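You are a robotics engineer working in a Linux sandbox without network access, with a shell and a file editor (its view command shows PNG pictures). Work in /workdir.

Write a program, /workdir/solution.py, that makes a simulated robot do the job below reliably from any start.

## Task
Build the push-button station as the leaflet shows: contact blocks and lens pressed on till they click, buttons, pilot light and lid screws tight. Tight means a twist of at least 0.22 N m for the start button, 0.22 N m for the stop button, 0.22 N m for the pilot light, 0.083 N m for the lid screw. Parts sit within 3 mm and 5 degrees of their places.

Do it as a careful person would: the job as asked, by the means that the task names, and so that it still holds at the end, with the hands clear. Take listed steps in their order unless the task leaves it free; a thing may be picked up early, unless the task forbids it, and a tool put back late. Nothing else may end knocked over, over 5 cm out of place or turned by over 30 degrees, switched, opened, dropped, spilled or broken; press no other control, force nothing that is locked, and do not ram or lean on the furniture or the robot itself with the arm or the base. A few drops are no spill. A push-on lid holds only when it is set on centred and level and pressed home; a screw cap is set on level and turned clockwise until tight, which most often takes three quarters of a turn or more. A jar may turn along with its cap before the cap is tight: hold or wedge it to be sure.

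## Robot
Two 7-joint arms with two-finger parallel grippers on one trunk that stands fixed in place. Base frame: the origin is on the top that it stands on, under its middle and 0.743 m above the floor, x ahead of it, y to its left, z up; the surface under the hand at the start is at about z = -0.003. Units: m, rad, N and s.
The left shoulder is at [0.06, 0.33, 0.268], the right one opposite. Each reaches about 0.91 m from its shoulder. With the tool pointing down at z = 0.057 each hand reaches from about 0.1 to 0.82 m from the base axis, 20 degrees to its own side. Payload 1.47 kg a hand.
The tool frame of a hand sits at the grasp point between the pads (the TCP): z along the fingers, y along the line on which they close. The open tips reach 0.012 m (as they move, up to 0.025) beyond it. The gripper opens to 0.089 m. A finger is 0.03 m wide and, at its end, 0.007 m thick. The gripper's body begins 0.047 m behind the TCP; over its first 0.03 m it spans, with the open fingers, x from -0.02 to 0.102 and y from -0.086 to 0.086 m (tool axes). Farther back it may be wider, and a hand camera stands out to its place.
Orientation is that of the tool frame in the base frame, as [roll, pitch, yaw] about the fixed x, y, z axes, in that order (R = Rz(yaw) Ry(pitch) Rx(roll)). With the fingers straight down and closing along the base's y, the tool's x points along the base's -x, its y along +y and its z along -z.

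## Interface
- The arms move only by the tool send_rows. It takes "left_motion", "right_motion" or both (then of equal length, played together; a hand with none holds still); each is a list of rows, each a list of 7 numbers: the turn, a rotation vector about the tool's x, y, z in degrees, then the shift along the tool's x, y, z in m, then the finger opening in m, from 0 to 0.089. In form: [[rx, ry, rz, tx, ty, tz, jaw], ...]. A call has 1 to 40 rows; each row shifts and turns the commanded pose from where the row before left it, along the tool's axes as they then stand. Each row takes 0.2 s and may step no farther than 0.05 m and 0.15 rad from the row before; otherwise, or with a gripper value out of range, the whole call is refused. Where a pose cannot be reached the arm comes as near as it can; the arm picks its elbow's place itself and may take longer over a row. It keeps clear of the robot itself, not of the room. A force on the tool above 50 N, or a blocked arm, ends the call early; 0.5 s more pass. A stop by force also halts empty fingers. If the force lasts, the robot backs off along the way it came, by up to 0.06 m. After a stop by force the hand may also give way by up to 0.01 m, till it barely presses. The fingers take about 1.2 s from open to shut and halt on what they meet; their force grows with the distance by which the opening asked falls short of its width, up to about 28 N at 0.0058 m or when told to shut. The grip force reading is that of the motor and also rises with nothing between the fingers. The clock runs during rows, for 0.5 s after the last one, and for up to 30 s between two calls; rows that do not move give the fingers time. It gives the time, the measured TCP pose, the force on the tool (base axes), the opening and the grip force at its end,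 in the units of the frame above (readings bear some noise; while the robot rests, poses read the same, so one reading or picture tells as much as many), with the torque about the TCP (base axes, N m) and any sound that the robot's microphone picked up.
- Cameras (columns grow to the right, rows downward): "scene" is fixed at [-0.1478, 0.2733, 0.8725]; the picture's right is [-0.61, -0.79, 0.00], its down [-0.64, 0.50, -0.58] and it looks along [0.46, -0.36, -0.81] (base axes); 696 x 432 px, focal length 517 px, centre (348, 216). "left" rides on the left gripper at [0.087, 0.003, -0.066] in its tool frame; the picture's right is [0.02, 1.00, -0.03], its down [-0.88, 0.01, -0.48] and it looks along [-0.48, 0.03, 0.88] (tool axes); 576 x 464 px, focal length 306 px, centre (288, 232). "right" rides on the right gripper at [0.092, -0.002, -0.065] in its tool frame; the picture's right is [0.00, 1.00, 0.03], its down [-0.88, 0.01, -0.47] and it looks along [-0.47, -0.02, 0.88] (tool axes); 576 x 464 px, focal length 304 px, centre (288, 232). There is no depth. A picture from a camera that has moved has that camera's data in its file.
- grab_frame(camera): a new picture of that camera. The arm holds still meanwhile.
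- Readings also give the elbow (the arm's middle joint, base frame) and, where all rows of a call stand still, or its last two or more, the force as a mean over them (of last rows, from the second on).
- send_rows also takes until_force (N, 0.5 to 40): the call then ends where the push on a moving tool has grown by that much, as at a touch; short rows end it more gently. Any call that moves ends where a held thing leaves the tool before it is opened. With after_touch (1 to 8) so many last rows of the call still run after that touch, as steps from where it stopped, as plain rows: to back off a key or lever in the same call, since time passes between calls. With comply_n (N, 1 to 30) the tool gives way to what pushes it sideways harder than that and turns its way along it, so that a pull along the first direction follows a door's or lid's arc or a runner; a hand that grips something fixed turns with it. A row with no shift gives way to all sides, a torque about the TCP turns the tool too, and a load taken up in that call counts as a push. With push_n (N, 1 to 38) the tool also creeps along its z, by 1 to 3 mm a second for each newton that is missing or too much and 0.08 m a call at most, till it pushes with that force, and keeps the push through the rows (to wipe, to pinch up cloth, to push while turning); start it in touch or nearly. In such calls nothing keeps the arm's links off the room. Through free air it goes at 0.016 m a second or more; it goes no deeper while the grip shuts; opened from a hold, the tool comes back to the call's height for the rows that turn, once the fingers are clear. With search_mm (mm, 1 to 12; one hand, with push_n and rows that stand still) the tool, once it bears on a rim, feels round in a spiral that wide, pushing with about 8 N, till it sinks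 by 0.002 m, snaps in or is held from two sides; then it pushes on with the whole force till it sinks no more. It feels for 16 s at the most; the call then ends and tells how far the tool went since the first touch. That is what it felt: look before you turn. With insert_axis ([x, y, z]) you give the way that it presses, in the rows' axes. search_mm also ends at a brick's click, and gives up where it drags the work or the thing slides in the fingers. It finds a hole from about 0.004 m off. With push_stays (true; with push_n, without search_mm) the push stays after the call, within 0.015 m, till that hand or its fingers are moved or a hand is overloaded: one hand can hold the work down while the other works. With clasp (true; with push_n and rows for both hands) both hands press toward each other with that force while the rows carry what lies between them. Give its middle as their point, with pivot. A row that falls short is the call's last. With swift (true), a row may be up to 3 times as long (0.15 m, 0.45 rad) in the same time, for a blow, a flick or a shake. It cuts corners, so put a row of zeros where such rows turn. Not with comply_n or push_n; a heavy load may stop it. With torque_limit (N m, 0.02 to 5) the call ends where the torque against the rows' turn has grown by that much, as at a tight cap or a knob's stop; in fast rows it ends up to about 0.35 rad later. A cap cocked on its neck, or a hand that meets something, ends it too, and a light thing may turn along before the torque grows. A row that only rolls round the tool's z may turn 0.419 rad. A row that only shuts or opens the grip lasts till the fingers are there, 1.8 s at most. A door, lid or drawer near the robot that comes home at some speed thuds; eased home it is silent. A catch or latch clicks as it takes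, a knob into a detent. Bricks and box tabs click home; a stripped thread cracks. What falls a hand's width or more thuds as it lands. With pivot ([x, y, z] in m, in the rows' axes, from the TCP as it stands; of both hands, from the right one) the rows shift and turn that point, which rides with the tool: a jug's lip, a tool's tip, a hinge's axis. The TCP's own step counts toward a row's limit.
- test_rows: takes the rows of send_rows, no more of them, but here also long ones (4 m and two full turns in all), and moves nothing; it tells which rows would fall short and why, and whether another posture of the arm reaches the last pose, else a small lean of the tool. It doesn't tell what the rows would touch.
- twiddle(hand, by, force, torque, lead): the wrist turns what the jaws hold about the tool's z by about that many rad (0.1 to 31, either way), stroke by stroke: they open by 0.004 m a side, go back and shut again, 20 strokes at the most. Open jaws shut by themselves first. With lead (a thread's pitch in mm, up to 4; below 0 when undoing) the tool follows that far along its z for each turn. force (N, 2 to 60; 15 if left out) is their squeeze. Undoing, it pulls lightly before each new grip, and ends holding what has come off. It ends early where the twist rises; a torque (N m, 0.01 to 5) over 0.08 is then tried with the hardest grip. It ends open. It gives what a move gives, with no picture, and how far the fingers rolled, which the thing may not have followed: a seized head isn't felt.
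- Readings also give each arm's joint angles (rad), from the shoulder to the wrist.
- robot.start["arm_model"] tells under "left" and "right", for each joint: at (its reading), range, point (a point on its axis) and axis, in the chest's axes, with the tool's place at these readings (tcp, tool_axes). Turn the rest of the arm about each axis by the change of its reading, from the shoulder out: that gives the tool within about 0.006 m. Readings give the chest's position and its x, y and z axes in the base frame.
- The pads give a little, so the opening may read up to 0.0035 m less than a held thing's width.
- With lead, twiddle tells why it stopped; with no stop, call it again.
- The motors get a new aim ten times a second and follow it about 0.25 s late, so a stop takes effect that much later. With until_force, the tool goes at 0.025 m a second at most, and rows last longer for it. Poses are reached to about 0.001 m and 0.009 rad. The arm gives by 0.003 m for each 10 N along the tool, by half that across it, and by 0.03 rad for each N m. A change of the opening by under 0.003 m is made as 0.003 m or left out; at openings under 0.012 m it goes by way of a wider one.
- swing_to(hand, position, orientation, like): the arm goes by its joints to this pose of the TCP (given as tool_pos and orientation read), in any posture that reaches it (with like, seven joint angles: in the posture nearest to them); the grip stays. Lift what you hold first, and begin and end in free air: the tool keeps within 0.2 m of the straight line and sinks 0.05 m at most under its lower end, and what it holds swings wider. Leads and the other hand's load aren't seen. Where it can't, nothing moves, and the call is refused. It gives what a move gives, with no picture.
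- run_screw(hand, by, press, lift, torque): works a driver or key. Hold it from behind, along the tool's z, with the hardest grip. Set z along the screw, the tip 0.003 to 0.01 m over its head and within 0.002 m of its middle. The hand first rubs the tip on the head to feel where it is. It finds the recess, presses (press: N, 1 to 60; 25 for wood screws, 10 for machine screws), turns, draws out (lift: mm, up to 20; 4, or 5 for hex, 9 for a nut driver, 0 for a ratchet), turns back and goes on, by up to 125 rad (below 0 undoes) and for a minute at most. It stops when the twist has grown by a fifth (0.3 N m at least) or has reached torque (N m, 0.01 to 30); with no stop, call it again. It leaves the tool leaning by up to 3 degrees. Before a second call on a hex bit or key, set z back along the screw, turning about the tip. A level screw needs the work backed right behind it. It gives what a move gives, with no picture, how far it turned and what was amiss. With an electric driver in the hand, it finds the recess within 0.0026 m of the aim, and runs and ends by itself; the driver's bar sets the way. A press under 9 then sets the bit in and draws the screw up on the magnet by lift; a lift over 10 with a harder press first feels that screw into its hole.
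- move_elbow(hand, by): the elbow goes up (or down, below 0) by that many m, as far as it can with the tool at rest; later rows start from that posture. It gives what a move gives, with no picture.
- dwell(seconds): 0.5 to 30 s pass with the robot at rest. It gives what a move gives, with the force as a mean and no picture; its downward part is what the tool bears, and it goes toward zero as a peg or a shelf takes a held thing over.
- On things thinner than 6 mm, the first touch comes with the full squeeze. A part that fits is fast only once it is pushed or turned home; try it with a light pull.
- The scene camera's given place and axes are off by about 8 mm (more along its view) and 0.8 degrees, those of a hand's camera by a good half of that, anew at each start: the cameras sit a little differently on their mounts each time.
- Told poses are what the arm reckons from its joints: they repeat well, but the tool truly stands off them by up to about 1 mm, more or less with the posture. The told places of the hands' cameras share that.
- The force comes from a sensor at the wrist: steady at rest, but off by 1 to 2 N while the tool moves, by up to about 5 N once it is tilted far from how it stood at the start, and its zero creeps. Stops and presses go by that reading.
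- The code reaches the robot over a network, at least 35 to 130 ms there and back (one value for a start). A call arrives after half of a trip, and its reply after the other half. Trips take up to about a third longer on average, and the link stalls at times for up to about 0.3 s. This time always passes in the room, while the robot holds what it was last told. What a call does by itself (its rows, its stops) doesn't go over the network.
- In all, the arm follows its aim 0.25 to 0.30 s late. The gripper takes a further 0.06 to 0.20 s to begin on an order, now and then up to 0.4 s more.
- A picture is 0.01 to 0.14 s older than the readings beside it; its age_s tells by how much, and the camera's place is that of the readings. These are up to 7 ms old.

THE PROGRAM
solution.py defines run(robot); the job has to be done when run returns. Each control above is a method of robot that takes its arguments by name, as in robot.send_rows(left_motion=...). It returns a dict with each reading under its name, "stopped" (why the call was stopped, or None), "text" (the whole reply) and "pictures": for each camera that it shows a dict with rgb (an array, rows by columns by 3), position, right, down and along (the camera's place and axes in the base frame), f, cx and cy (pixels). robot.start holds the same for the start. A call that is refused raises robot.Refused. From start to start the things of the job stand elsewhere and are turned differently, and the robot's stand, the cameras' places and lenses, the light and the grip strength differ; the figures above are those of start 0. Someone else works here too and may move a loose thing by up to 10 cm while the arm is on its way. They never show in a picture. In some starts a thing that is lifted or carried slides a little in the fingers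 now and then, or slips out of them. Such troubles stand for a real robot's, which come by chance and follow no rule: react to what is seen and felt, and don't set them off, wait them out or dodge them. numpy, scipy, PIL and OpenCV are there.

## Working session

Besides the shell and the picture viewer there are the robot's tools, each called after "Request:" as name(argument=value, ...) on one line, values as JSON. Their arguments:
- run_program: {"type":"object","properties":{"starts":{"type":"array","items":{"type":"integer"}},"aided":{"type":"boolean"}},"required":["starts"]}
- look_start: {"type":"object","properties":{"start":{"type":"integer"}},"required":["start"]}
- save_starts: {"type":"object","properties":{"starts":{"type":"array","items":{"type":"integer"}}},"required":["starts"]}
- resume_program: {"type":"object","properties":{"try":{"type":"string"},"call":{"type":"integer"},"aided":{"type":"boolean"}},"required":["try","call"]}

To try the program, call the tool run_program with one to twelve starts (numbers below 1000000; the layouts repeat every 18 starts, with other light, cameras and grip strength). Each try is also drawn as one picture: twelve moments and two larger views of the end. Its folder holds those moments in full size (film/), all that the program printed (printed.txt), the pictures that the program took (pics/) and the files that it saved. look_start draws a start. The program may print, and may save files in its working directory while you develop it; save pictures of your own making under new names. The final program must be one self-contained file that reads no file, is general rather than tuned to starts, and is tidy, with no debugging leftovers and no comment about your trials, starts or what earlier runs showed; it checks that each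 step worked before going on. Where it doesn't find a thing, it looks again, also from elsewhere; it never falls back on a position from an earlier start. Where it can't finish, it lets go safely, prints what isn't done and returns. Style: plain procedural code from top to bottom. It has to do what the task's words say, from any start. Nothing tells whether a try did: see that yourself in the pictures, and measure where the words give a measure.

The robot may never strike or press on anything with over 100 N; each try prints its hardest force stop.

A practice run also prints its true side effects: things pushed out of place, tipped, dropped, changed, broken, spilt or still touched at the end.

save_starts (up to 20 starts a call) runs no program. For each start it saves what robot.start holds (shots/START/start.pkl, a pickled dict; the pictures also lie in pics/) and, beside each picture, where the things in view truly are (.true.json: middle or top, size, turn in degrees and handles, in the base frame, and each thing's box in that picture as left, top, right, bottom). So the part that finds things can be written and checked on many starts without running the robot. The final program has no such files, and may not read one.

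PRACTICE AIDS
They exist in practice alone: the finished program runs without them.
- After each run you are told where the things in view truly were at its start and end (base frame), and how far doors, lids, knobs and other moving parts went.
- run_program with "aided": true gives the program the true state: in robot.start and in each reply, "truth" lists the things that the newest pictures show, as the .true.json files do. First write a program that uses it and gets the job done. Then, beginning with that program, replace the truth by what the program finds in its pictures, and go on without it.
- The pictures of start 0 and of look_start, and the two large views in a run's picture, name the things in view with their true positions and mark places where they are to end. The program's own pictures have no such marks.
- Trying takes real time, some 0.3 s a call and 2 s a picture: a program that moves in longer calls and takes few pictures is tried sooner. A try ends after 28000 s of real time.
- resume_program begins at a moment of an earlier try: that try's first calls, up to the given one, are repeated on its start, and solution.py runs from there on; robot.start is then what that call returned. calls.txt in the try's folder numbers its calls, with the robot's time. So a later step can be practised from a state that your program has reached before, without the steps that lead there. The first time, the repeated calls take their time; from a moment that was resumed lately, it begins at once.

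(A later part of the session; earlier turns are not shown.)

```bash
cd /workdir && cat src/p1*.py src/p2*.py
```

```text
"""Builds the push-button station of the leaflet with two arms and their hand cameras."""
import itertools

import cv2
import numpy as np
from scipy.spatial.transform import Rotation

MM = 0.001
EX, EY, EZ = np.eye(3)
HANDS = ("left", "right")
COLOURS = ("table", "red", "green", "blue", "white", "black", "yellow", "amber", "wood", "metal", "bright", "any")
HUES = {"red": (-35, 25, 0.4), "amber": (-80, -36, 0.45), "yellow": (-100, -66, 0.5), "green": (-175, -115, 0.35),
        "blue": (90, 150, 0.3), "wood": (-90, -20, 0.25)}
OPEN = 0.089
CELL, MAP_CORNER, MAP_SIZE = 0.002, np.array([-0.15, -0.9]), (640, 900)
LAYERS = np.r_[0:0.06:0.005, 0.06:0.32:0.015]
ON_TABLE = (0.01, 0.01, 0.0003, 0.003, 0.003, 0.3)
LOOSE = (0.01, 0.01, 0.01, 0.2, 0.2, 0.3)

# The leaflet's steps: each part with its seat in the base's frame, in mm.
STEPS = ([(f"{colour} block", 26 * k - 65, 4, 3.6) for k, colour in enumerate("green green red red white blue".split())],
         [("black grommet", -98.5, -9, 7), ("white grommet", 98.5, -9, 7)],
         [("lid", 0, 0, 24.1)],
         [("green plate", -52, 4, 58), ("red plate", 0, 4, 58), ("white plate", 52, 4, 58)],
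         [("start button", -52, 4, 48.7), ("pilot button", 52, 4, 48.7), ("stop button", 0, 4, 48.7)],
         [("screw", -90, 19, 44), ("screw", 90, 19, 44)],
         [("lens", 52, 4, 73.9)])
# Per family, in mm over the seat: where a part first meets the station, where it rests once it is in, and
# the highest rest that still counts as in; then how far up the part the fingertips stay, and its symmetry.
FITS = {"block": (7.4, 3.5, 5.6, 24, 180), "grommet": (17, 0, 2.5, 11, 180), "lid": (31, 0, 2.3, 10, 360),
        "plate": (2.5, 0, 1.5, 0.9, 360), "button": (13.3, 5.3, 8.5, 16, 30), "screw": (14, 10.5, 11.5, 7, 15),
        "lens": (8, 4, 6, 2, 30)}
S = {}


def need(condition, complaint):
    if not condition:
        raise RuntimeError(complaint)


# ---------------------------------------------------------------- geometry

def unit(v):
    v = np.asarray(v, float)
    return v / (np.linalg.norm(v, axis=-1, keepdims=True) + 1e-12)


def norm(v):
    return np.linalg.norm(v, axis=-1)


def vec(x, y, z):
    return np.array([x, y, z], float)


def spin(vector):
    return Rotation.from_rotvec(vector).as_matrix()


def turn(axis, degrees):
    return spin(unit(axis) * np.radians(degrees))


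def rotvec(R):
    return Rotation.from_matrix(R).as_rotvec()


def angle_between(a, b):
    return np.degrees(np.arccos(np.clip(unit(a) @ unit(b), -1, 1)))


def heading(v):
    return np.degrees(np.arctan2(v[1], v[0]))


def pointing_down(azimuth, lean=0.0):
    """Tool axes with the camera's side toward the azimuth; a positive lean raises the camera."""
    return turn(EZ, azimuth) @ np.diag([1.0, -1.0, -1.0]) @ turn(EY, lean)


def lattice(axes, spans, step):
    ticks = [np.arange(-(span // step), span // step + 1) * step for span in spans]
    return np.stack(np.meshgrid(*ticks), -1).reshape(-1, len(spans)) @ np.array(axes)


# ---------------------------------------------------------------- shapes, in mm
# A piece has convex solids (planes), edge samples and skin samples. An edge sample holds its
# point, its tangent, the normals of the two faces that meet there and a flag for edges seen
# only as an outline. A skin sample holds its point, its normal and its colour.

def edge_line(a, b, n1, n2, smooth=0, gap=1.5):
    a, b = np.asarray(a, float), np.asarray(b, float)
    count = int(np.clip(round(norm(b - a) / gap), 2, 50))
    at = (np.arange(count)[:, None] + 0.5) / count
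    return np.hstack([a + at * (b - a), np.tile(np.r_[unit(b - a), n1, n2, smooth], (count, 1))])


def spread(low, high, gap=3.5):
    count = int(np.ceil(abs(high - low) / gap))
    return low + (high - low) * (np.arange(count) + 0.5) / max(count, 1)


def box(x0, x1, y0, y1, z0, z1, colour="any", fillet=0.0):
    ends = np.array([sorted((x0, x1)), sorted((y0, y1)), sorted((z0, z1))], float)
    axes = np.eye(3)
    planes = [np.r_[axes[i] * (2 * k - 1), ends[i, k] * (2 * k - 1) - 0.3 * fillet] for i in range(3) for k in (0, 1)]
    edges, skin = [], []
    for i in range(3):
        j, k = (i + 1) % 3, (i + 2) % 3
        face = np.stack(np.meshgrid(spread(*ends[j]), spread(*ends[k])), -1).reshape(-1, 2) @ axes[[j, k]]
        for u in (0, 1):
            tail = np.r_[axes[i] * (2 * u - 1), COLOURS.index(colour)]
            skin.append(np.c_[face + axes[i] * ends[i, u], np.tile(tail, (len(face), 1))])
        for u, v in ((0, 0), (0, 1), (1, 0), (1, 1)):
            n1, n2 = axes[j] * (2 * u - 1), axes[k] * (2 * v - 1)
            corner = axes[j] * ends[j, u] + axes[k] * ends[k, v] - fillet * (n1 + n2)
            a, b = corner + axes[i] * (ends[i, 0] + fillet), corner + axes[i] * (ends[i, 1] - fillet)
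            fan = [n1 * np.cos(w) + n2 * np.sin(w) for w in np.linspace(0, np.pi / 2, 4 if fillet else 2)]
            for m1, m2 in zip(fan, fan[1:]):
                edges.append(edge_line(a + fillet * unit(m1 + m2), b + fillet * unit(m1 + m2), m1, m2, fillet > 0))
    return [np.array(planes)], np.vstack(edges), np.vstack(skin)


def ring(radius, centre, normal=EZ):
    """A circle drawn on a flat face, such as the rim of a hole."""
    u = unit(np.cross(normal, EY if abs(normal[1]) < 0.5 else EX))
    v = np.cross(normal, u)
    a = np.linspace(0, 2 * np.pi, 16 if radius < 5 else 48, endpoint=False)[:, None]
    out, along = np.cos(a) * u + np.sin(a) * v, np.cos(a) * v - np.sin(a) * u
    edges = np.hstack([centre + radius * out, along, np.tile(np.r_[normal, normal, 0], (len(a), 1))])
    return [], edges, np.zeros((0, 7))


def lathe(profile, colour="any", x=0.0, y=0.0, square=0.0, oval=0.0):
    """A turned body; the profile lists (radius, height) from the foot's rim to the top's rim."""
    path = np.array([(0, profile[0][1])] + list(profile) + [(0, profile[-1][1])], float)
    step = np.diff(path, axis=0)
    slope = unit(np.c_[step[:, 1], -step[:, 0]])
    count = 24 if path[:, 0].max() < 5 else 48
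    a = np.linspace(0, 2 * np.pi, count, endpoint=False)
    out = np.c_[np.cos(a), np.sin(a), 0 * a] * (1 - square * np.cos(4 * a) + oval * np.cos(2 * a))[:, None]
    centre, along = vec(x, y, 0), unit(np.roll(out, -1, axis=0) - np.roll(out, 1, axis=0))
    normals = [np.cross(along, EZ) * n[0] + EZ * n[1] for n in slope]
    solids, edges, skin = [], [], []
    for i, n in enumerate(normals):
        for share in spread(0, 1, 3 / norm(step[i])):
            r, z = path[i] + share * step[i]
            skin.append(np.c_[centre + out * r + EZ * z, n, 0 * a + COLOURS.index(colour)][::2 if r > 6 else 4])
        foot, top = (centre + out * r + EZ * z for r, z in path[i:i + 2])
        if i > 0:
            edges.append(np.c_[foot, along, normals[i - 1], n, 0 * a + (slope[i - 1] @ slope[i] > 0.75)])
        if step[i, 1] > 0:
            n1, n2 = (unit(n + np.roll(n, k, axis=0)) for k in (1, -1))
            edges += [edge_line(foot[k], top[k], n1[k], n2[k], 1) for k in range(count)]
            sides = np.c_[n, np.sum(n * foot, 1) - 0.02 * path[i, 0]][::count // 12]
            solids.append(np.vstack([sides, np.r_[EZ, path[i + 1, 1]], np.r_[-EZ, -path[i, 1]]]))
    return solids, np.vstack(edges), np.vstack(skin)


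def moved(piece, shift):
    solids, edges, skin = piece
    return ([np.c_[solid[:, :3], solid[:, 3] + solid[:, :3] @ shift] for solid in solids],
            *(np.c_[rows[:, :3] + shift, rows[:, 3:]] for rows in (edges, skin)))


def join(pieces, spots=()):
    """Joins pieces into a shape in metres; spots of (centre, radius, colour) repaint its skin."""
    solids = [solid for piece in pieces for solid in piece[0]]
    edges, skin = (np.vstack([piece[k] for piece in pieces]) for k in (1, 2))
    shape = {"planes": np.vstack(solids) * [1, 1, 1, MM], "first": np.cumsum([0] + [len(s) for s in solids[:-1]])}
    for a, b in ((6, 9), (9, 6)):
        edges = edges[~inside(shape, (edges[:, :3] + 0.1 * edges[:, a:a + 3] - 0.02 * edges[:, b:b + 3]) * MM)]
    skin = skin[~inside(shape, (skin[:, :3] + 0.5 * skin[:, 3:6]) * MM)]
    for centre, radius, colour in spots:
        skin[norm(skin[:, :3] - centre) < radius, 6] = COLOURS.index(colour)
    shape.update(P=edges[:, :3] * MM, T=edges[:, 3:6], A=edges[:, 6:9], B=edges[:, 9:12], smooth=edges[:, 12] > 0,
                 skin=skin[:, :3] * MM, normal=skin[:, 3:6], colour=skin[:, 6].astype(int), piece=(solids, edges, skin))
    points = np.vstack([shape["P"], shape["skin"]])
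    shape["cloud"] = points[np.unique(np.round(points / (1.5 * MM)), axis=0, return_index=True)[1]]
    shape["outline"] = np.vstack([points[::len(points) // 30], points[(points @ lattice(np.eye(3), [1] * 3, 1).T).argmax(0)]])
    shape["middle"] = (points.min(0) + points.max(0)) / 2
    return shape


def inside(shape, points, margin=0.0):
    height = points @ shape["planes"][:, :3].T - shape["planes"][:, 3]
    return (np.maximum.reduceat(height, shape["first"], axis=1) < margin).any(1)


def hidden(shape, points, eye, margin=-0.15 * MM):
    """Which points the shape hides from the eye; all in the shape's frame."""
    normals = shape["planes"][:, :3].T
    room = shape["planes"][:, 3] + margin - points @ normals
    rate = (eye - points) @ normals
    rate[np.abs(rate) < 1e-9] = 1e-9
    t = room / rate
    enter = np.maximum.reduceat(np.where(rate < 0, t, 0), shape["first"], axis=1)
    leave = np.minimum.reduceat(np.where(rate > 0, t, 1), shape["first"], axis=1)
    return (leave > np.maximum(enter, 0)).any(1)


def to_world(body, points):
    return points * body.get("scale", S["scale"]) @ body["R"].T + body["t"]


def to_body(body, points):
    return (points - body["t"]) @ body["R"] / body.get("scale", S["scale"])


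def middle(body):
    return to_world(body, body["shape"]["middle"])


# ---------------------------------------------------------------- the kit at scale 1
# Each part stands upright on its origin; +y is the back of the station.

def base_shape():
    pieces = [box(-100, 100, -29, 29, 0.5, 3.6, "black"), box(-100, 100, -29, -26.1, 3.6, 24, "black"),
              box(-100, 100, 26.1, 29, 3.6, 24, "black")]
    for k in (-1, 1):
        ends = (k * 100, k * 97.1)
        pieces += [box(*ends, -26.1, -18.2, 3.6, 24, "black"), box(*ends, 0.2, 26.1, 3.6, 24, "black"),
                   box(*ends, -18.2, 0.2, 3.6, 8, "black"), box(k * 84, k * 96, 13, 25, 3.6, 55, "black"),
                   ring(2, vec(k * 90, 19, 55)), box(k * 77.2, k * 87.1, -25.35, -23.2, 3.6, 28, "black")]
        pieces += [lathe([(1.4, 3.6), (1.4, 11)], "black", 26 * i - 65, 4 + k * 11) for i in range(6)]
    return join(pieces)


def lid_shape(foot=0.0, below=()):
    top = foot + 33.9
    pieces = [box(-100, 100, -29.1, 29.1, foot, top, "yellow", 2), *below] + [ring(2.5, vec(x, 19, top)) for x in (-90, 90)]
    for x in (-52, 0, 52):
        pieces += [lathe([(12.9, top), (12.9, top + 2.5)], "yellow", x, 4), ring(10.9, vec(x, 4, top + 2.5))]
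    holes = [(vec(x, 4, top + 2.5), 11.5, "any") for x in (-52, 0, 52)]
    return join(pieces, holes + [(vec(x, -29, foot + 17), 12, "any") for x in range(-50, 51, 10)])


def block_shape(colour):
    pieces = [box(-5.7, 5.7, -17.9, 17.9, 0, 33, colour), box(-2.8, 2.8, -2.8, 2.8, 33, 37, "black")]
    spots = []
    for k in (-1, 1):
        pieces += [ring(2, vec(0, k * 11, 0), -EZ), ring(3.2, vec(0, k * 11.6, 33))]
        spots += [(vec(0, k * 11, 0), 3, "any"), (vec(0, k * 11.6, 33), 4.5, "any"), (vec(0, k * 19.5, 25), 6, "any")]
    return join(pieces, spots)


def grommet_shape(colour):
    return join([box(k * 2.05, k * 6.85, -11.75, 11.75, 0, 17.3, colour, 0.4) for k in (1, -1)]
                + [box(-2.05, 2.05, -8.7, 8.7, 1, 17)])


def plate_shape(colour):
    bars = [box(*sides, 0, 4)[0][0] for sides in ((-18, -12, -12, 12), (12, 18, -12, 12), (-18, 18, 12, 16.8), (-18, 18, -31.2, -12))]
    return join([(bars, *box(-18, 18, -31.2, 16.8, 0, 4, colour)[1:]), ring(13.1, 4 * EZ)],
                [(4 * EZ, 14, "any"), (4 * EZ, 9, "table")] + [(vec(x, -24, 4), 5.5, "any") for x in range(-12, 13, 4)])


def button_shape(collar, *head):
    return join([lathe([(10.4, 0), (10.4, 13.9)], "black"), lathe([(15.4, 13.9), (15.4, 25.2)], collar), *head])


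def driver_shape():
    handle = [([(7.2, 99.8), (12.5, 106.5), (12.7, 110.6), (12.3, 126)], "red"),
              ([(12.3, 126), (15.6, 143.4), (16.3, 161.8), (16.3, 187.4)], "black"),
              ([(16.3, 187.4), (16, 196.6), (12.7, 201.7), (7.2, 204), (0.5, 205)], "red")]
    return join([lathe([(0.6, 0), (3, 6), (3, 99.8)])] + [lathe(*piece, square=0.04, oval=0.03) for piece in handle])


def kit_shapes():
    shapes = {"base": base_shape(), "lid": lid_shape(), "driver": driver_shape(),
              "box": lid_shape(24.1, [box(-100, 100, -29, 29, 0.5, 24, "black")]),
              "start button": button_shape("metal", lathe([(11.9, 25.2), (11.9, 30.1), (9.5, 31.8)], "green")),
              "pilot button": button_shape("black", lathe([(8, 25.2), (8, 32), (7.5, 33)], "white")),
              "stop button": button_shape("metal", lathe([(12, 25.2), (12, 31.8)], "black"),
                                          lathe([(19, 31.8), (19, 40.8), (13.6, 45.1), (1, 47.6)], "red")),
              "lens": join([lathe([(12, 0), (12, 11), (9.1, 13.2), (1, 15)], "amber")]),
              "screw": join([lathe([(1.5, 0), (2.2, 1), (2.2, 14)], "metal"),
                             lathe([(4.6, 14), (4.6, 16.6), (3, 17.6)], "metal")])}
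    shapes.update({f"{colour} block": block_shape(colour) for colour in ("green", "red", "white", "blue")})
    shapes.update({f"{colour} plate": plate_shape(colour) for colour in ("green", "red", "white")})
    shapes.update({f"{colour} grommet": grommet_shape(colour) for colour in ("black", "white")})
    return shapes


def grip_faces(kind, up):
    """Where the pads may bear: the closing axis, the width, and the face's half length, foot and top."""
    flats = {"base": [(EY, 58, 30, 2, 24)], "lid": [(EY, 58.2, 30, 2, 32)],
             "block": [(EX, 11.4, 17.9, 0, 33), (EY, 35.8, 5.7, 0, 33)],
             "grommet": [(EX, 14, 11, 1, 17), (EY, 23.8, 6, 1, 17)], "plate": [(EX, 36, 20, 0, 4), (EY, 48, 17, 0, 4)]}
    rounds = {"stop button": (38, 2, 31.8, 40.8), "button": (30.8, 2, 13.9, 25.2), "lens": (24, 2, 0, 11),
              "screw": (9.3, 1.5, 14, 16.6), "driver": (30.5, 4, 146, 190)}
    if family(kind) in flats:
        return flats[family(kind)]
    axes = [turn(EZ, k)[:, 0] for k in range(0, 180, 15)] if abs(up[2]) > 0.9 else [unit(np.cross(EZ, up))]
    return [(axis, *(rounds.get(kind) or rounds[family(kind)])) for axis in axes]


def is_round(kind):
    return family(kind) in ("button", "lens", "screw", "driver")


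def resting_ways(kind):
    """The turns from upright in which a part can lie on the table, the likeliest first."""
    flat, side, over = turn(EY, 90), turn(EX, 90), turn(EY, 180)
    ways = {"block": [flat, np.eye(3), side], "screw": [turn(EY, 80)], "stop button": [turn(EY, 80), np.eye(3), over],
            "button": [np.eye(3), flat, over], "grommet": [np.eye(3), flat, side], "plate": [np.eye(3), over],
            "lens": [np.eye(3), flat, over], "driver": [flat]}
    return ways.get(kind) or ways.get(family(kind), [np.eye(3)])


def family(kind):
    return kind.split()[-1]


def resting(kind, R, place):
    """A body of this kind with these axes that lies on the table with its middle over the place."""
    body = {"kind": kind, "shape": S["shapes"][kind], "R": R, "t": np.zeros(3)}
    foot = 0 if R[2, 2] > 0.999 else to_world(body, body["shape"]["cloud"])[:, 2].min()
    body["t"] = vec(*(place[:2] - middle(body)[:2]), S["table"] - foot)
    return body
```

```bash
cd /workdir && cat src/p4*.py
```

```text
# ---------------------------------------------------------------- arms: kinematics and room

def load_arms(start):
    chest, axes = np.array(start["chest position"]), np.array(start["chest axes"]).T
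    S["arm"] = {}
    for hand in HANDS:
        model = start["arm_model"][hand]
        S["arm"][hand] = {"at": np.array(model["at"]), "range": np.array(model["range"]),
                          "point": np.array(model["point"]) @ axes.T + chest, "axis": unit(model["axis"]) @ axes.T,
                          "tcp": axes @ model["tcp"] + chest, "R": spin(rotvec(axes @ np.array(model["tool_axes"]).T))}


def shoulder(hand):
    return S["arm"][hand]["point"][0]


def from_columns(points):
    """The level distance from the nearest of the shoulders and the mast between them."""
    return np.min([norm(points[..., :2] - foot[:2]) for foot in (*map(shoulder, HANDS), 0 * EZ)], 0)


def other_hand(hand):
    return HANDS[1 - HANDS.index(hand)]


def forward(hand, q):
    """Tool places, tool axes, joint points and joint axes for an array of postures."""
    arm = S["arm"][hand]
    R, t, points, axes = np.tile(np.eye(3), (len(q), 1, 1)), np.zeros((len(q), 3)), [], []
    for i, (point, axis) in enumerate(zip(arm["point"], arm["axis"])):
        points.append(R @ point + t)
        axes.append(R @ axis)
        R = R @ spin(np.outer(q[:, i] - arm["at"][i], axis))
        t = points[-1] - R @ point
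    return R @ arm["tcp"] + t, R @ arm["R"], np.stack(points, 1), np.stack(axes, 1)


def inverse(hand, p, R, q, rounds=30, margin=0.02):
    """Postures with a high elbow for arrays of poses, starting from q, and what they miss by."""
    low, high = S["arm"][hand]["range"].T + [[margin], [-margin]]
    low[5] = 2 * margin
    for k in range(rounds):
        p0, R0, points, axes = forward(hand, q)
        miss = np.c_[p - p0, 0.3 * rotvec(R @ R0.transpose(0, 2, 1))][..., None]
        JT = np.concatenate([np.cross(axes, p0[:, None] - points), 0.3 * axes], 2)
        drift = (-q * [0, 0, 0.3, 0, 0.05, 0, 0] * (k < rounds - 5))[..., None]
        for _ in range(2):
            J = JT.transpose(0, 2, 1)
            step = (drift + JT @ np.linalg.solve(J @ JT + 1e-4 * np.eye(6), miss - J @ drift))[..., 0]
            JT = JT * ~((q <= low) & (step < 0) | (q >= high) & (step > 0))[..., None]
        q = np.clip(q + step / np.maximum(1, np.abs(step).max(1, keepdims=True) / 0.5), low, high)
    return q, norm(miss[..., 0])


def strain(hand, q):
    """A cost that grows as postures near a joint's stop, a stretched arm or a straight wrist."""
    low, high = S["arm"][hand]["range"].T
    slack = np.minimum(q - low, high - q)
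    return (np.sum(np.maximum(0.45 - slack, 0) ** 2, 1) * 12 + np.abs(q[:, 2]) + 0.25 * np.abs(q[:, 4])
            + 0.08 * np.abs(q[:, 6]) + 4 * np.maximum(0.9 - q[:, 3], 0) + 3 * np.maximum(0.45 - q[:, 5], 0)
            + np.maximum(-0.9 - q[:, 1], 0) + np.maximum(np.abs(q[:, 4]) - 1.3, 0))


def postures(hand, poses):
    """The easiest posture for each pose and its cost, which is infinite out of reach."""
    p, R = (np.array([pose[k] for pose in poses]) for k in (0, 1))
    wrist = p - 0.25 * R[:, :, 2] - shoulder(hand)
    swivel = np.arctan2(wrist[:, 1], wrist[:, 0]) * np.sign(S["arm"][hand]["axis"][0][2])
    seeds = np.repeat([[0, 0, 0, 2, 0, 1.2, roll] for roll in (-2.0, 0.0, 2.0)], len(p), axis=0)
    seeds[:, 0] = np.tile(swivel, 3)
    q, miss = inverse(hand, np.tile(p, (3, 1)), np.tile(R, (3, 1, 1)), seeds, margin=0.08)
    cost = (strain(hand, q) + (miss > 0.5 * MM) * (100 + 1000 * miss)).reshape(3, -1)
    return q.reshape(3, -1, 7)[cost.argmin(0), np.arange(len(p))], np.where(cost.min(0) < 100, cost.min(0), np.inf)


def gripper_boxes(jaw):
    """Low and high corners of the boxes that hold one half of the gripper, in tool axes."""
    w, t = jaw / MM / 2, pad_tip(jaw) / MM
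    return np.array([[(-15.7, w, -47), (15.7, w + 7, t + 1)], [(-7.5, w, -47), (7.5, w + 14, t - 14)],
                     [(-19, w, -47), (19, w + 28, t - 38)], [(-20, 0, -80), (20, max(w + 42, 60), -47)],
                     [(20, 0, -140), (102, 24, -47)], [(-40, 0, -150), (40, 60, -77)],
                     [(-46, 0, -290), (46, 46, -150)]]) * MM


def lowest(boxes, up):
    """The least height of the gripper's boxes over the tool point, for an upward way in tool axes."""
    ups = np.array([up, up * [1, -1, 1]])[:, None]
    return np.minimum(boxes[:, 0] * ups, boxes[:, 1] * ups).sum(-1).min()


def over_table(p, R, jaw):
    return p[2] - S["table"] + lowest(gripper_boxes(jaw)[2:], R[2])


def clearance(p, R, jaw, cloud):
    """The gripper's distance from the cloud and the wall; the table counts for all but the fingers."""
    boxes, (normal, distance) = gripper_boxes(jaw), S["wall"]
    least = min(over_table(p, R, jaw), distance - p @ normal + lowest(boxes, -normal @ R) - 0.05)
    local = (cloud - p) @ R
    local[:, 1] = np.abs(local[:, 1])
    local = local[(local[:, 1] < 0.13) & (np.abs(local[:, 0] - 0.03) < 0.12) & (local[:, 2] < 0.07)]
    for k, (low, high) in enumerate(boxes):
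        out = np.maximum(low - local, local - high)
        gap = norm(np.maximum(out, 0)).min(initial=0.04)
        least = min(least, gap if k < 3 else gap - 4 * MM)
    return min(least, 0.036)


def spine(hand, q):
    """Points along the arm: six from the wrist to the elbow, then the upper arm, the hand and its camera."""
    p, R, points = (value[0] for value in forward(hand, q[None])[:3])
    return np.vstack([np.linspace(points[5], points[3], 6), np.linspace(points[2], points[1], 5),
                      p + np.array([(0, 0, -0.24), (0, 0, -0.17), (0, 0, -0.1), (0.06, 0, -0.1)]) @ R.T])


def arm_clearance(points, cloud):
    """The distance of the arm along these points from the table, the wall and the cloud."""
    forearm = points[:6]
    tall = cloud[cloud[:, 2] > forearm[:, 2].min() - 0.11]
    return min(norm(tall[:, None] - forearm).min(initial=1.0), forearm[:, 2].min() - S["table"],
               S["wall"][1] - (forearm @ S["wall"][0]).max() - 0.03) - 0.06


def self_clearance(hand, points, other=None):
    """Its distance from the mast and from the other arm as it rests."""
    other = S["resting"][other_hand(hand)] if other is None else other
    return min(norm(points[:, :2]).min() - 0.095, norm(other[:, None] - points).min() - 0.135)


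def placed(without=()):
    """The parts whose places are known and that are in no hand; what is seated goes with the base."""
    parts = [part for part in S["parts"] if part["t"] is not None and "held" not in part
             and not any(part is other for other in without)]
    return [part for part in parts if not part.get("seated") or parts[0] is S["base"]]


def obstacles(without=(), coarse=False):
    """Points on the fixtures, on the placed parts and on the hand that holds the station."""
    cloud = np.vstack([S["fixtures"]] + [to_world(part, part["shape"]["cloud"]) for part in placed(without)]
                      + ([S["brace"]["cloud"]] if S["brace"] else []))
    if coarse:
        cell = np.floor(cloud / 0.012).astype(np.int64) @ [1, 1000, 1000000]
        cloud = cloud[np.unique(cell, return_index=True)[1]]
    return cloud


# ---------------------------------------------------------------- arms: moves

def forget(part):
    """Notes that the part is no longer where it was thought to be."""
    part.update(hint=middle(part), t=None, seated=False)
    part.pop("held", None)


def command(control, **arguments):
    """Calls the robot and follows what the hands hold."""
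    reply = S["last"] = getattr(S["robot"], control)(**arguments)
    S["heard"] += str(reply.get("heard", ""))
    for part in S["parts"]:
        if "held" in part:
            hold(part["held"], part, *part["in hand"])
            if "left the tool" in str(reply["stopped"]) or reading(part["held"], "width") < part["width"] - 4 * MM:
                forget(part)
                raise RuntimeError(f"the {part['kind']} slipped out of the fingers")
    return reply


def hold(hand, part, offset, axes):
    """Notes how the part sits in the hand."""
    p, R = tool(hand)
    part.update({"held": hand, "in hand": (offset, axes), "t": p + R @ offset, "R": R @ axes})


def reading(hand, name):
    return np.array(S["last"][f"{hand}_{name}"], float)


def tool(hand):
    return reading(hand, "tool_pos"), Rotation.from_euler("xyz", reading(hand, "orientation")).as_matrix()


def aim(hand):
    """The pose from which the next row starts: the last one asked, unless the free tool reads otherwise."""
    (p, R), (p0, R0) = tool(hand), S["aim"].get(hand, tool(hand))
    if norm(reading(hand, "force") - S["unloaded"][hand]) > 2.5:
        return p0, R0
    if norm(p - p0) > 1.3 * MM or norm(rotvec(R0.T @ R)) > 0.012:
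        return p, R
    return p0 + 0.3 * (p - p0), R0 @ spin(0.3 * rotvec(R0.T @ R))


def send(hand, rows, **options):
    for first in range(0, len(rows), 40):
        motion = [[float(value) for value in row] for row in rows[first:first + 40]]
        reply = command("send_rows", **{f"{hand}_motion": motion}, **options)
        if reply["stopped"] or "push_n" in options:
            S["aim"].pop(hand, None)
        if reply["stopped"]:
            break
    return reply


def hold_still(hand, rows=1, **options):
    return send(hand, [[0] * 6 + [S["jaw"][hand]]] * rows, **options)


def set_jaw(hand, jaw):
    S["jaw"][hand] = float(np.clip(jaw, 0, OPEN))
    hold_still(hand)
    return float(reading(hand, "width"))


def move(hand, p, R=None, step=0.035, **options):
    """Takes the tool along a straight line."""
    p0, R0 = aim(hand)
    twist = np.zeros(3) if R is None else rotvec(R0.T @ R)
    count = int(np.ceil(max(norm(p - p0) / step, norm(twist) / 0.13, 1)))
    rows = [[*np.degrees(twist / count), *((p - p0) @ R0 @ spin(twist * k / count) / count), S["jaw"][hand]]
            for k in range(count)]
    S["aim"][hand] = p, R0 if R is None else R
    return send(hand, rows, **options)


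def line_poses(start, end, gap=0.03):
    twist = rotvec(start[1].T @ end[1])
    shares = np.linspace(0, 1, int(max(norm(end[0] - start[0]) / gap, norm(twist) / 0.25)) + 2)
    return start[0] + np.outer(shares, end[0] - start[0]), start[1] @ spin(np.outer(shares, twist))


def follow(hand, q, start, end):
    """The posture in which a straight move ends, or None where the arm cannot follow it."""
    for p, R in zip(*line_poses(start, end, 0.06)):
        q, miss = inverse(hand, p[None], R[None], q[None], 8)
        q = q[0]
        if miss[0] > MM:
            return None
    return q


def path_clearance(hand, places, axes, cloud):
    """The least room that the gripper and what it holds have along these poses."""
    least = min(clearance(p, R, max(S["jaw"][hand], 0.04), cloud) for p, R in zip(places, axes))
    for part in S["parts"]:
        if part.get("held") == hand:
            offset, axes_in_hand = part["in hand"]
            points = to_world({**part, "t": offset, "R": axes_in_hand}, part["shape"]["outline"])
            for p, R in zip(places, axes):
                world = points @ R.T + p
                near = cloud[(cloud[:, 2] > world[:, 2].min() - 0.04) & (norm(cloud - p) < 0.2)]
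                least = min(least, norm(near[:, None] - world).min(initial=1.0) - 0.008, world[:, 2].min() - S["table"])
    return least


def raised(hand, pose, q, height):
    """The pose lifted to a height: clear of the robot's columns, off the wrist's stop and within the arm's length."""
    p, R, arm = vec(*pose[0][:2], max(pose[0][2], height)), pose[1], S["arm"][hand]
    rise = p[2] - pose[0][2]
    outs = p + np.clip(0.23 - from_columns(p), 0, rise) * np.array([turn(EZ, azimuth)[:, 0] for azimuth in range(-60, 61, 20)])
    p = outs[np.argmax(from_columns(outs) + 0.3 * outs[:, 0])]
    roll = np.clip(np.clip(q[6], -2.7, 2.7) - q[6], -4 * rise, 4 * rise)
    wrist = p - 0.25 * R[:, 2] - shoulder(hand)
    excess = norm(wrist[:2]) - np.sqrt(max(0.68 ** 2 - wrist[2] ** 2, 0.01))
    return p - unit(wrist * [1, 1, 0]) * np.clip(excess, 0, rise), R @ spin(roll * arm["axis"][6] @ arm["R"])


def is_clear(hand, start, end, cloud):
    """Whether a straight move has room enough, or at least nearly as much as its ends have."""
    places, axes = line_poses(start, end, 0.015)
    ends = path_clearance(hand, places[[0, -1]], axes[[0, -1]], cloud)
    return path_clearance(hand, places, axes, cloud) >= min(0.02, 0.8 * ends - MM, ends)


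def swing_clearance(hand, q0, q1, cloud):
    path = q0 + np.outer(np.linspace(0, 1, int(np.abs(q1 - q0).max() / 0.12) + 4), q1 - q0)
    (places, axes), spines = forward(hand, path)[:2], [spine(hand, q) for q in path[::2]]
    return min(path_clearance(hand, places, axes, cloud), places[:, 2].min() - S["table"] - 0.04,
               *(min(arm_clearance(points, cloud), self_clearance(hand, points) + 0.015) for points in spines))


def work_with(hand):
    """Clears the other hand away and takes over the table's height as this hand reckons it."""
    if S["working"] != hand:
        if not S["brace"]:
            park(S["working"])
        step = S["level"].get(hand, S["table"]) - S["table"]
        for part in placed():
            part["t"] = part["t"] + EZ * step
        S.update(working=hand, table=S["table"] + step)


def travel(hand, p, R):
    """Takes the hand from free air to a pose in free air, over whatever stands between."""
    work_with(hand)
    need(fly(hand, p, R), f"the {hand} arm did not get through")


def park_pose(hand):
    """Out to the hand's side or, where the wall is near, up beside its shoulder."""
    side, (normal, distance) = np.sign(shoulder(hand)[1]), S["wall"]
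    room = distance - shoulder(hand) @ normal - 0.19
    azimuth, out = side * 80, vec(0.44, 0, 0.08)
    if room < max(0.25, turn(EZ, azimuth) @ out @ normal):
        azimuth, out = heading(normal) - side * np.degrees(np.arccos(np.clip(room / 0.26, -1, 1))), vec(0.26, 0, 0.2)
    return shoulder(hand) + turn(EZ, azimuth) @ out, pointing_down(azimuth)


def park(hand):
    fly(hand, *park_pose(hand))
    S["resting"] = {side: spine(side, postures(side, [park_pose(side)])[0][0]) for side in HANDS}


def swing(hand, q, pose=None, splits=3):
    """Goes by the joints to a posture. A wide arc is done in halves, so that the robot does not cut it short."""
    path = np.linspace(reading(hand, "joint angles"), q, 9)
    places, axes = forward(hand, path)[:2]
    chord, pose = np.linspace(places[0], places[-1], 30), pose or (places[-1], axes[-1])
    if not splits or norm(places[:, None] - chord).min(1).max() < 0.12 and places[:, 2].min() > chord[:, 2].min() - 0.035:
        try:
            command("swing_to", hand=hand, position=pose[0].tolist(), like=q.tolist(),
                    orientation=Rotation.from_matrix(pose[1]).as_euler("xyz").tolist())
            S["aim"][hand] = pose
            return not S["last"]["stopped"]
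        except S["robot"].Refused:
            splits = min(splits, 1)
    return splits > 0 and swing(hand, path[4], None, splits - 1) and swing(hand, q, pose, splits - 1)


def swing_route(hand, q0, q1, cloud, room):
    """The postures by which the arm gets from one to the other: directly, or drawn in on the way."""
    for share in (1, 0.5, 0.7, 0.3):
        via = q0 + share * (q1 - q0)
        if share < 1:
            via[1:6] = -0.45, 0, 2.15, 0, 1.44
        if swing_clearance(hand, q0, via, cloud) > room and (share == 1 or swing_clearance(hand, via, q1, cloud) > room):
            return [via, q1][share == 1:]
    return []


def fly(hand, p, R):
    cloud, start, q0 = obstacles(coarse=True), tool(hand), reading(hand, "joint angles")
    q1 = postures(hand, [(p, R)])[0][0]
    if norm(p - start[0]) < 0.15 and norm(rotvec(start[1].T @ R)) < 0.6:
        q = follow(hand, q0, start, (p, R))
        if q is not None and np.abs(q - q1).max() < 0.5 and is_clear(hand, start, (p, R), cloud):
            return not move(hand, p, R)["stopped"]
    for room, height in itertools.product((0.018, 0.004), (0.09, 0.12, 0.15, 0.19, 0.25, 0.32, 0.39)):
        over_start, over_goal = raised(hand, start, q0, S["table"] + height), raised(hand, (p, R), q1, S["table"] + height)
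        qa, qb = follow(hand, q0, start, over_start), follow(hand, q1, (p, R), over_goal)
        stages = [] if qb is None else swing_route(hand, q0 if qa is None else qa, qb, cloud, room)
        if stages and is_clear(hand, start, over_start, cloud) and is_clear(hand, over_goal, (p, R), cloud):
            return ((norm(over_start[0] - start[0]) < 5 * MM or not move(hand, *over_start)["stopped"])
                    and all(swing(hand, q, over_goal if q is stages[-1] else None) for q in stages)
                    and (norm(over_goal[0] - p) < 2 * MM or not move(hand, p, R)["stopped"]) and norm(tool(hand)[0] - p) < 0.01)
    return False
```

```bash
cd /workdir && cat src/p6*.py
```

```text
# ---------------------------------------------------------------- choosing grips
# A grip holds the tool's pose in the part's frame. A floor is a plane in that frame, as an upward
# way and a height, that the fingertips must stay above.

def floor_under(body):
    """The floor that a body rests on."""
    return body["R"][2], (body["shape"]["cloud"] @ body["R"][2]).min() * S["scale"] + 0.9 * MM


def grips(kind, floors):
    """The grips that cover most of a face of the part and keep the fingertips above the floors."""
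    found, scale, ups = [], S["scale"], np.array([up for up, _ in floors])
    turning, offsets = (ups @ ups[0]).min() < 0.7, {"block": (0, -4, 4), "grommet": (-4, -2, 2, 4)}.get(family(kind), (0,))
    for axis, width, half, foot, top in grip_faces(kind, ups[0]):
        if np.abs(ups @ axis).max() > 0.45:
            continue
        centre = vec(*S["shapes"][kind]["middle"][:2], (foot + top) / 2 * MM) * scale
        face = lattice([np.cross(axis, EZ), EZ], [half, (top - foot) / 2], 0.7) * MM * scale
        width, down = width * MM * scale, -unit(ups[-1] - axis * (axis @ ups[-1]))
        for lean in range(-80, 81, 8) if turning else (0, -12, 12, -24, 24, -40, 40):
            ahead = turn(axis, lean) @ down
            if (ups @ ahead).max() > -0.12:
                continue
            side, slides = np.cross(axis, ahead), np.arange(-14, 14.1) * MM
            depths = np.full(len(slides), (face @ ahead).max() + 5 * MM)
            for up, height in floors:
                spare = (centre + np.outer(slides, side)) @ up - height - 15.7 * MM * abs(side @ up)
                depths = np.minimum(depths, (spare - (width / 2 + 7 * MM) * abs(axis @ up)) / -(ahead @ up))
            cover = np.minimum(14.6 * MM - np.abs(face @ side - slides[:, None]), depths[:, None] - MM - face @ ahead)
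            cover = np.clip(cover / (2 * MM), 0, 1).mean(1)
            best = np.argmax(cover * (1 - 8 * np.abs(slides)))
            for k in {int(np.clip(best + offset, 0, len(slides) - 1)) for offset in offsets}:
                if cover[k] > (0.08 if turning and family(kind) != "plate" else 0.005):
                    p = centre + side * slides[k] + ahead * (depths[k] - pad_tip(width) - MM)
                    cost = 0.6 * (1 - cover[k]) + 0.03 * abs(k - best) + (0 if turning else 0.04 * abs(lean))
                    found += [{"p": p, "R": np.c_[sign * side, sign * axis, ahead], "width": width, "cost": cost}
                              for sign in (1, -1)]
    return found


def fitting_grips(kind, floors):
    """The grips with which a part can go into its seat: from straight above, but for what is picked up lying."""
    return [grip for grip in grips(kind, floors) if kind in ("screw", "driver")
            or grip["R"][2, 2] < -0.999 and (family(kind) != "plate" or abs(grip["R"][1, 1]) > 0.9)]


def pinch(points, middle_x, tip):
    """What pads at this place would hold of the points, all in tool axes: its middle, its width and a cost."""
    depth = np.minimum(14.6 * MM - np.abs(points[:, 0] - middle_x), tip - MM - points[:, 2])
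    held = depth > 0.5 * MM
    if held.sum() < 2:
        return 0, 0, np.inf
    low, high = points[held, 1].min(), points[held, 1].max()
    sides = [held & (np.abs(points[:, 1] - end) < MM) for end in (low, high)]
    (one, two), bite = (points[side, ::2].mean(0) for side in sides), min(depth[side].max() for side in sides)
    skew = norm(one - two) / (high - low + MM)
    taper = np.ptp(points[depth > -2.5 * MM, 1]) - (high - low)
    cost = 3 * skew + 400 * taper + 50 * norm(one + two) + 3 * MM / bite
    firm = skew < 0.4 and taper < 2.4 * MM and high - low < 0.07 and bite > 1.5 * MM
    return (low + high) / 2, high - low, cost if firm else np.inf


def rough_grips(part):
    """Grips from all sides and at all leans that will do for carrying the part, as it lies, into the open."""
    centre, found = middle(part), []
    points = to_world(part, part["shape"]["cloud"]) - centre
    square = heading(min(part["R"].T, key=lambda axis: abs(axis[2])))
    for azimuth in range(0, 180, 15):
        for lean in (0, -12, 12, -22, 22, -31, 31, -42, 42, -55, 55):
            R = pointing_down(square + azimuth, lean)
            for height in max(S["table"] - centre[2], points[:, 2].min() - MM) + np.array([0.8, 6, 11]) * MM:
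                slides = np.arange(-33, 34, 3) * MM
                tips = (height - slides * R[2, 0] + 15.7 * MM * abs(R[2, 0])) / R[2, 2]
                across, width, cost = np.array([pinch(points @ R, *place) for place in zip(slides, tips)]).T
                usable = np.flatnonzero(cost < 4)
                for k in {cost.argmin(), usable[0], usable[-1]} if len(usable) else ():
                    p = centre + R @ vec(slides[k], across[k], tips[k] - pad_tip(width[k]) - MM)
                    found += [{"p": (p - part["t"]) @ part["R"], "R": part["R"].T @ R * [sign, sign, 1], "width": width[k],
                               "cost": cost[k] + 0.02 * abs(lean), "rough": True} for sign in (1, -1)]
    return found


def grip_pose(body, grip):
    return body["t"] + body["R"] @ grip["p"], body["R"] @ grip["R"]


def lifting_postures(hand, poses):
    """Postures and their costs for poses from which the hand also has to rise."""
    q, cost = postures(hand, poses)
    p, R = forward(hand, q)[:2]
    return q, np.where(inverse(hand, p + 0.065 * EZ, R, q, 6)[1] < 0.5 * MM, cost, np.inf)


def grip_costs(hand, choices, bodies, cloud):
    """Per grip and body: what reach and lack of room cost; infinite where it cannot be done."""
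    poses = [grip_pose(body, grip) + (grip["width"] + 4 * MM,) for grip in choices for body in bodies]
    cost = np.array([0 if norm(p - 0.25 * R[:, 2] - shoulder(hand)) < 0.74 and over_table(p, R, jaw) > 6 * MM else np.inf
                     for p, R, jaw in poses], float)
    live = np.flatnonzero(cost == 0)
    for k, q, effort in zip(live, *lifting_postures(hand, [poses[k] for k in live])) if len(live) else ():
        (p, R, jaw), room = poses[k], 0
        if np.isfinite(effort):
            near = cloud[np.abs(cloud[:, :2] - (p - 0.1 * R[:, 2])[:2]).max(1) < 0.22]
            points = spine(hand, q)
            apart = self_clearance(hand, points)
            room = min(clearance(p, R, jaw, near), clearance(p + 0.04 * EZ, R, jaw, near), arm_clearance(points, cloud[::4]), apart)
            effort += 70 * max(0.06 - apart, 0)
        cost[k] = effort + 1.5 * (1 - min(room / 0.015, 1)) ** 2 + 0.002 / room if room > 0.4 * MM else np.inf
        cost[k] += sum(1 + 1.5 * (np.sum(R * R0) > 2.9) for side, p0, R0 in S["avoid"] if side == hand and norm(p - p0) < 0.02)
    return cost.reshape(len(choices), len(bodies)) + [body.get("cost", 0) for body in bodies]


def carries(bodies, goals, choices, cloud):
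    """For each body the cheapest carry to one of the goals: its cost, hand, grip and goal."""
    plans = [(np.inf, None, None, None)] * len(bodies)
    few, many = (bodies, goals) if len(bodies) <= len(goals) else (goals, bodies)
    for hand in HANDS if choices and few else ():
        first = grip_costs(hand, choices, few, cloud) + [[grip["cost"] + 0.4 * (hand != S["working"])] for grip in choices]
        kept = np.argsort(first.min(1))[:min(np.isfinite(first).any(1).sum(), max(200 // len(many), 8))]
        for k, second in zip(kept, grip_costs(hand, [choices[k] for k in kept], many, cloud)):
            take, put = (first[k], second) if few is bodies else (second, first[k])
            plans = [min(plan, (cost + put.min(), hand, choices[k], goals[put.argmin()]), key=lambda plan: plan[0])
                     for plan, cost in zip(plans, take)]
    return plans


def free_room(part):
    """Per cell, the distance from all that stands on the table but the part."""
    return cv2.distanceTransform(np.uint8(~S["taken"] & (footprints(placed([part])) == 0)), cv2.DIST_L2, 5) * CELL


def stagings(part, way, hands):
    """Poses on clear places, well within reach of these hands, in which the part could be set down."""
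    room, points = free_room(part), cell_points(S["table"])
    score = 10 * np.minimum(room, 0.1) - 0.5 * norm(points - middle(part)) - 0.5 * norm(points - S["base"]["t"])
    for hand in hands:
        score -= 8 * np.maximum(np.abs(norm(points[..., :2] - shoulder(hand)[:2]) - 0.42) - 0.12, 0)
    score[(room < 0.012 + norm(np.ptp(part["shape"]["cloud"], axis=0)) / 2)
          | (points @ S["wall"][0] > S["wall"][1] - 0.18) | (points[..., 0] < 0.15)] = -np.inf
    bodies = []
    while len(bodies) < 24 + 12 * min(part.get("setbacks", 0), 2) and np.isfinite(score.max()):
        spot = points.reshape(-1, 3)[score.argmax()]
        score[norm(points - spot) < 0.08] = -np.inf
        bodies += [resting(part["kind"], turn(EZ, yaw) @ way, spot) for yaw in range(0, 360, 30)]
    return bodies


def route(part):
    """The ways of resting that the part has to go through, from the last one back to its own."""
    kind = part["kind"]
    way = max(resting_ways(kind), key=lambda way: way[2] @ part["R"][2])
    if way[2, 2] > 0.9 or kind in ("screw", "driver"):
        return [way]
    halfway = turn(EX, 80) if family(kind) == "plate" else min(resting_ways(kind), key=lambda way: abs(way[2, 2]))
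    return [np.eye(3), way] if way[2, 2] > -0.5 else [np.eye(3), halfway, way]


def next_carry(part, goals, floor):
    """The next carry of the part: to a goal if a grip allows it, else to a place with better grips."""
    kind, cloud, ways, allowed = part["kind"], obstacles([part]), route(part), fitting_grips
    hands = {nearest_hand(goals[0]["t"]), nearest_hand(part["t"])}
    if norm((goals[0]["t"] - shoulder(nearest_hand(part["t"])))[:2]) < 0.58 and not part.get("setbacks"):
        hands = {nearest_hand(part["t"])}
    for way in ways:
        if way is ways[-1]:
            direct = carries([part], goals, allowed(kind, [floor_under(part), floor]), cloud)[0]
            if direct[0] < min((goal.get("cost", 0) for goal in goals), default=0) + 4.5:
                return direct
        bodies = stagings(part, way, hands)
        below = floor_under(resting(kind, way, EZ))
        costs = [plan[0] + 2 for plan in carries(bodies, goals, allowed(kind, [below, floor]), cloud)]
        goals = [{**body, "cost": cost} for body, cost in zip(bodies, costs) if cost < min(min(costs) + 2, 99)]
        floor, allowed = below, grips
    return min(direct, carries([part], goals, grips(kind, [floor_under(part), floor]), cloud)[0], key=lambda plan: plan[0])


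# ---------------------------------------------------------------- taking and setting down

def in_sight_of(part):
    """The other parts that may hide some of this one."""
    return [other for other in S["parts"] if other is not part and other["t"] is not None
            and not (other["kind"] == "lid" and S["base"]["kind"] == "box")
            and norm(middle(other) - middle(part)) < (0.2 if is_large(other["kind"]) or is_large(part["kind"]) else 0.07)]


def seat_pose(part, over=0.0, yaw=0.0, aside=(0, 0)):
    """The part as it would stand in its seat, or so many mm over and beside it."""
    return {"kind": part["kind"], "shape": part["shape"], "R": S["base"]["R"] @ turn(EZ, yaw),
            "t": to_world(S["base"], (part["seat"] + [*aside, over]) * MM)}


def follow_base():
    for part in S["parts"]:
        if part.get("seated") and S["base"]["t"] is not None:
            part.update(seat_pose(part))


def refit(part, views):
    """Fits a part on the table afresh; it has to lie about where it did."""
    fit = settled(part, views, in_sight_of(part))
    if not convincing(fit):
        forget(part)
        raise RuntimeError(f"the {part['kind']} is not where it was")
    part.update(fit, R=spin(EZ * rotvec(fit["R"] @ part["R"].T)[2]) @ part["R"])
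    follow_base()


def fit_in_hand(hand, part, view):
    """Fits the held part afresh. Its distance from the camera is left alone unless it has slid down."""
    p, R = tool(hand)
    ray = unit(np.cross(np.cross(R[:, 1], middle(part) - view["c"]), R[:, 1]))
    frame = np.c_[np.cross(R[:, 1], ray), R[:, 1], ray]
    freedom = (3 * MM, 1.5 * MM, 3 * MM, 0.02, 0.1, 0.005) if part is S["driver"] else (MM, 0.3 * MM, 0.02 * MM, 0.005, 0.02, 0.005)
    slides = [{**part, "t": part["t"] - drop * MM * EZ} for drop in np.arange(-2, 12, 0.25)]
    slid = max(slides, key=lambda body: judge(body, [view]))
    fit, other = (refine(body, [view], freedom, (), frame, (6, 4, 3, 2, 2, 1)[skip:])
                  for body, skip in ((part, 0 if part is S["driver"] else 2), (slid, 3)))
    if norm(slid["t"] - part["t"]) > 1.4 * MM and judge(other, [view]) > judge(fit, [view]) - 0.01:
        fit = other
    hold(hand, part, (fit["t"] - p) @ R, R.T @ fit["R"])


def tool_for(part, goal):
    """The tool pose that brings the held part to the goal."""
    offset, axes = part["in hand"]
    R = goal["R"] @ axes.T
    return goal["t"] - R @ offset, R


def descend(hand, p, R, before=3 * MM, beyond=3 * MM, force=4.0):
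    """Goes down to the pose and a little beyond, the last bit slowly; tells whether it touched."""
    reply = move(hand, p + EZ * before, R, step=0.01, until_force=force + 3)
    if not reply["stopped"]:
        reply = move(hand, p - EZ * beyond, R, step=MM, until_force=force)
    return bool(reply["stopped"])


def rise(hand, height):
    return move(hand, aim(hand)[0] + EZ * height, step=0.02)


def grasp(hand, part, grip):
    """Shuts the fingers on the part and notes how it sits between them."""
    if abs(set_jaw(hand, 0) + MM - grip["width"]) > (0.6 * grip["width"] if "rough" in grip else 3 * MM):
        forget(part)
        raise RuntimeError(f"the fingers missed the {part['kind']}")
    p, R = tool(hand)
    offset = (part["t"] - p) @ R
    offset[1] = -(grip["p"] @ grip["R"])[1]
    part.update({"from": {"t": part["t"], "R": part["R"]}, "width": reading(hand, "width")})
    hold(hand, part, offset, grip["R"].T)


def pick(hand, part, grip):
    p, R = grip_pose(part, grip)
    width, room = grip["width"], clearance(p, R, grip["width"], obstacles([part]))
    jaw = width + 2 * np.clip(room - 1.5 * MM, 2 * MM, 6 * MM)
    S["avoid"].append((hand, p, R))
    travel(hand, p + 0.065 * EZ, R)
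    set_jaw(hand, jaw)
    refit(part, [snap(hand)])
    p, R = grip_pose(part, grip)
    move(hand, p + 0.045 * EZ, R)
    growth, thin = (pad_tip(jaw) - pad_tip(width)) * R[2, 2], family(part["kind"]) in ("plate", "screw")
    if descend(hand, p, R, growth + 3 * MM, thin * (growth + 3.5 * MM)):
        move(hand, vec(*p[:2], tool(hand)[0][2] + growth + 0.7 * MM), R)
        part["t"] = part["t"] + EZ * thin * np.clip(tool(hand)[0][2] - p[2], -2 * MM, 1.5 * MM)
    elif thin:
        move(hand, p, R)
    need(norm(tool(hand)[0] - p) < 3.5 * MM, f"the fingers did not get to the {part['kind']}")
    grasp(hand, part, grip)
    need(not rise(hand, 0.05)["stopped"], f"the {part['kind']} did not come free")
    S["avoid"].pop()


def loosen(hand, gap=4 * MM):
    set_jaw(hand, reading(hand, "width") + 2 * gap + 1.5 * MM)


def let_go(hand, part, gap=4 * MM):
    del part["held"]
    loosen(hand, gap)


def set_down(hand, part, goal):
    p, R = tool_for(part, goal)
    S["avoid"].append((hand, p, R))
    travel(hand, p + 0.04 * EZ, R)
    fit_in_hand(hand, part, snap(hand))
    descend(hand, *tool_for(part, goal), beyond=4 * MM)
    need(norm(middle(part) - middle({**part, **goal})) < 8 * MM, f"something is in the way of the {part['kind']}")
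    let_go(hand, part)
    part.update(t=vec(*part["t"][:2], goal["t"][2]), R=goal["R"])
    follow_base()
    rise(hand, 0.06)
    S["avoid"].pop()
    refit(part, [snap(hand)])


def put_back(hand, part):
    """Sets the held part down where it was taken from or, failing that, on a clear place."""
    (offset, axes), former = part["in hand"], {**part, **part["from"], "cost": -1}
    goals = [former] + stagings(part, route(former)[-1], [hand])
    grip = {"p": -offset @ axes, "R": axes.T, "width": part["width"]}
    set_down(hand, part, goals[grip_costs(hand, [grip], goals, obstacles([part])).argmin()])


def take(part, plan):
    """Picks the part up as planned; gives the hand and the goal."""
    cost, hand, grip, goal = plan
    need(np.isfinite(cost), f"there is no grip for the {part['kind']}")
    level = S["table"]
    work_with(hand)
    pick(hand, part, grip)
    return hand, {**goal, "t": goal["t"] + EZ * (S["table"] - level)}


def carry_out(part, plan):
    hand, goal = take(part, plan)
    set_down(hand, part, goal)


def clearing(part):
    """The cheapest carry of the part into the open, after a close look at what stands round it."""
    hand = nearest_hand(part["t"])
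    for view in close_ups(hand, middle(part), 0.2, (14, 28, 0, -10), 4):
        carve(view)
    map_fixtures()
    return carries([part], stagings(part, route(part)[-1], [hand]), rough_grips(part), obstacles([part]))[0]


def uncover(part, cramped):
    """Sets aside a part that lies on this one or, if it is cramped, close beside it."""
    for other in sorted(placed([part, S["base"], S["driver"]]), key=lambda other: norm(middle(other) - middle(part))):
        shared = np.sum(cv2.dilate(footprints([part]), disc(12 * cramped)) & footprints([other]))
        if shared > 6 and not other.get("seated") and (cramped or middle(other)[2] > middle(part)[2] + MM):
            return carry_out(other, clearing(other))


def fetch(part, goals, floor):
    """Gets the part into a hand with a grip that suits one of the goals; gives the hand and that goal's turn."""
    uncover(part, False)
    for k in range(6):
        plan = next_carry(part, goals, (EZ, floor * MM * S["scale"]))
        if plan[0] > 11 and k < 2:
            easier = clearing(part)
            plan = easier if easier[0] + 5 < plan[0] else plan
        if not np.isfinite(plan[0]):
            uncover(part, True)
        hand, goal = take(part, plan)
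        if "yaw" in goal:
            return hand, goal["yaw"]
        set_down(hand, part, goal)
    raise RuntimeError(f"no grip of the {part['kind']} suits its seat")
```

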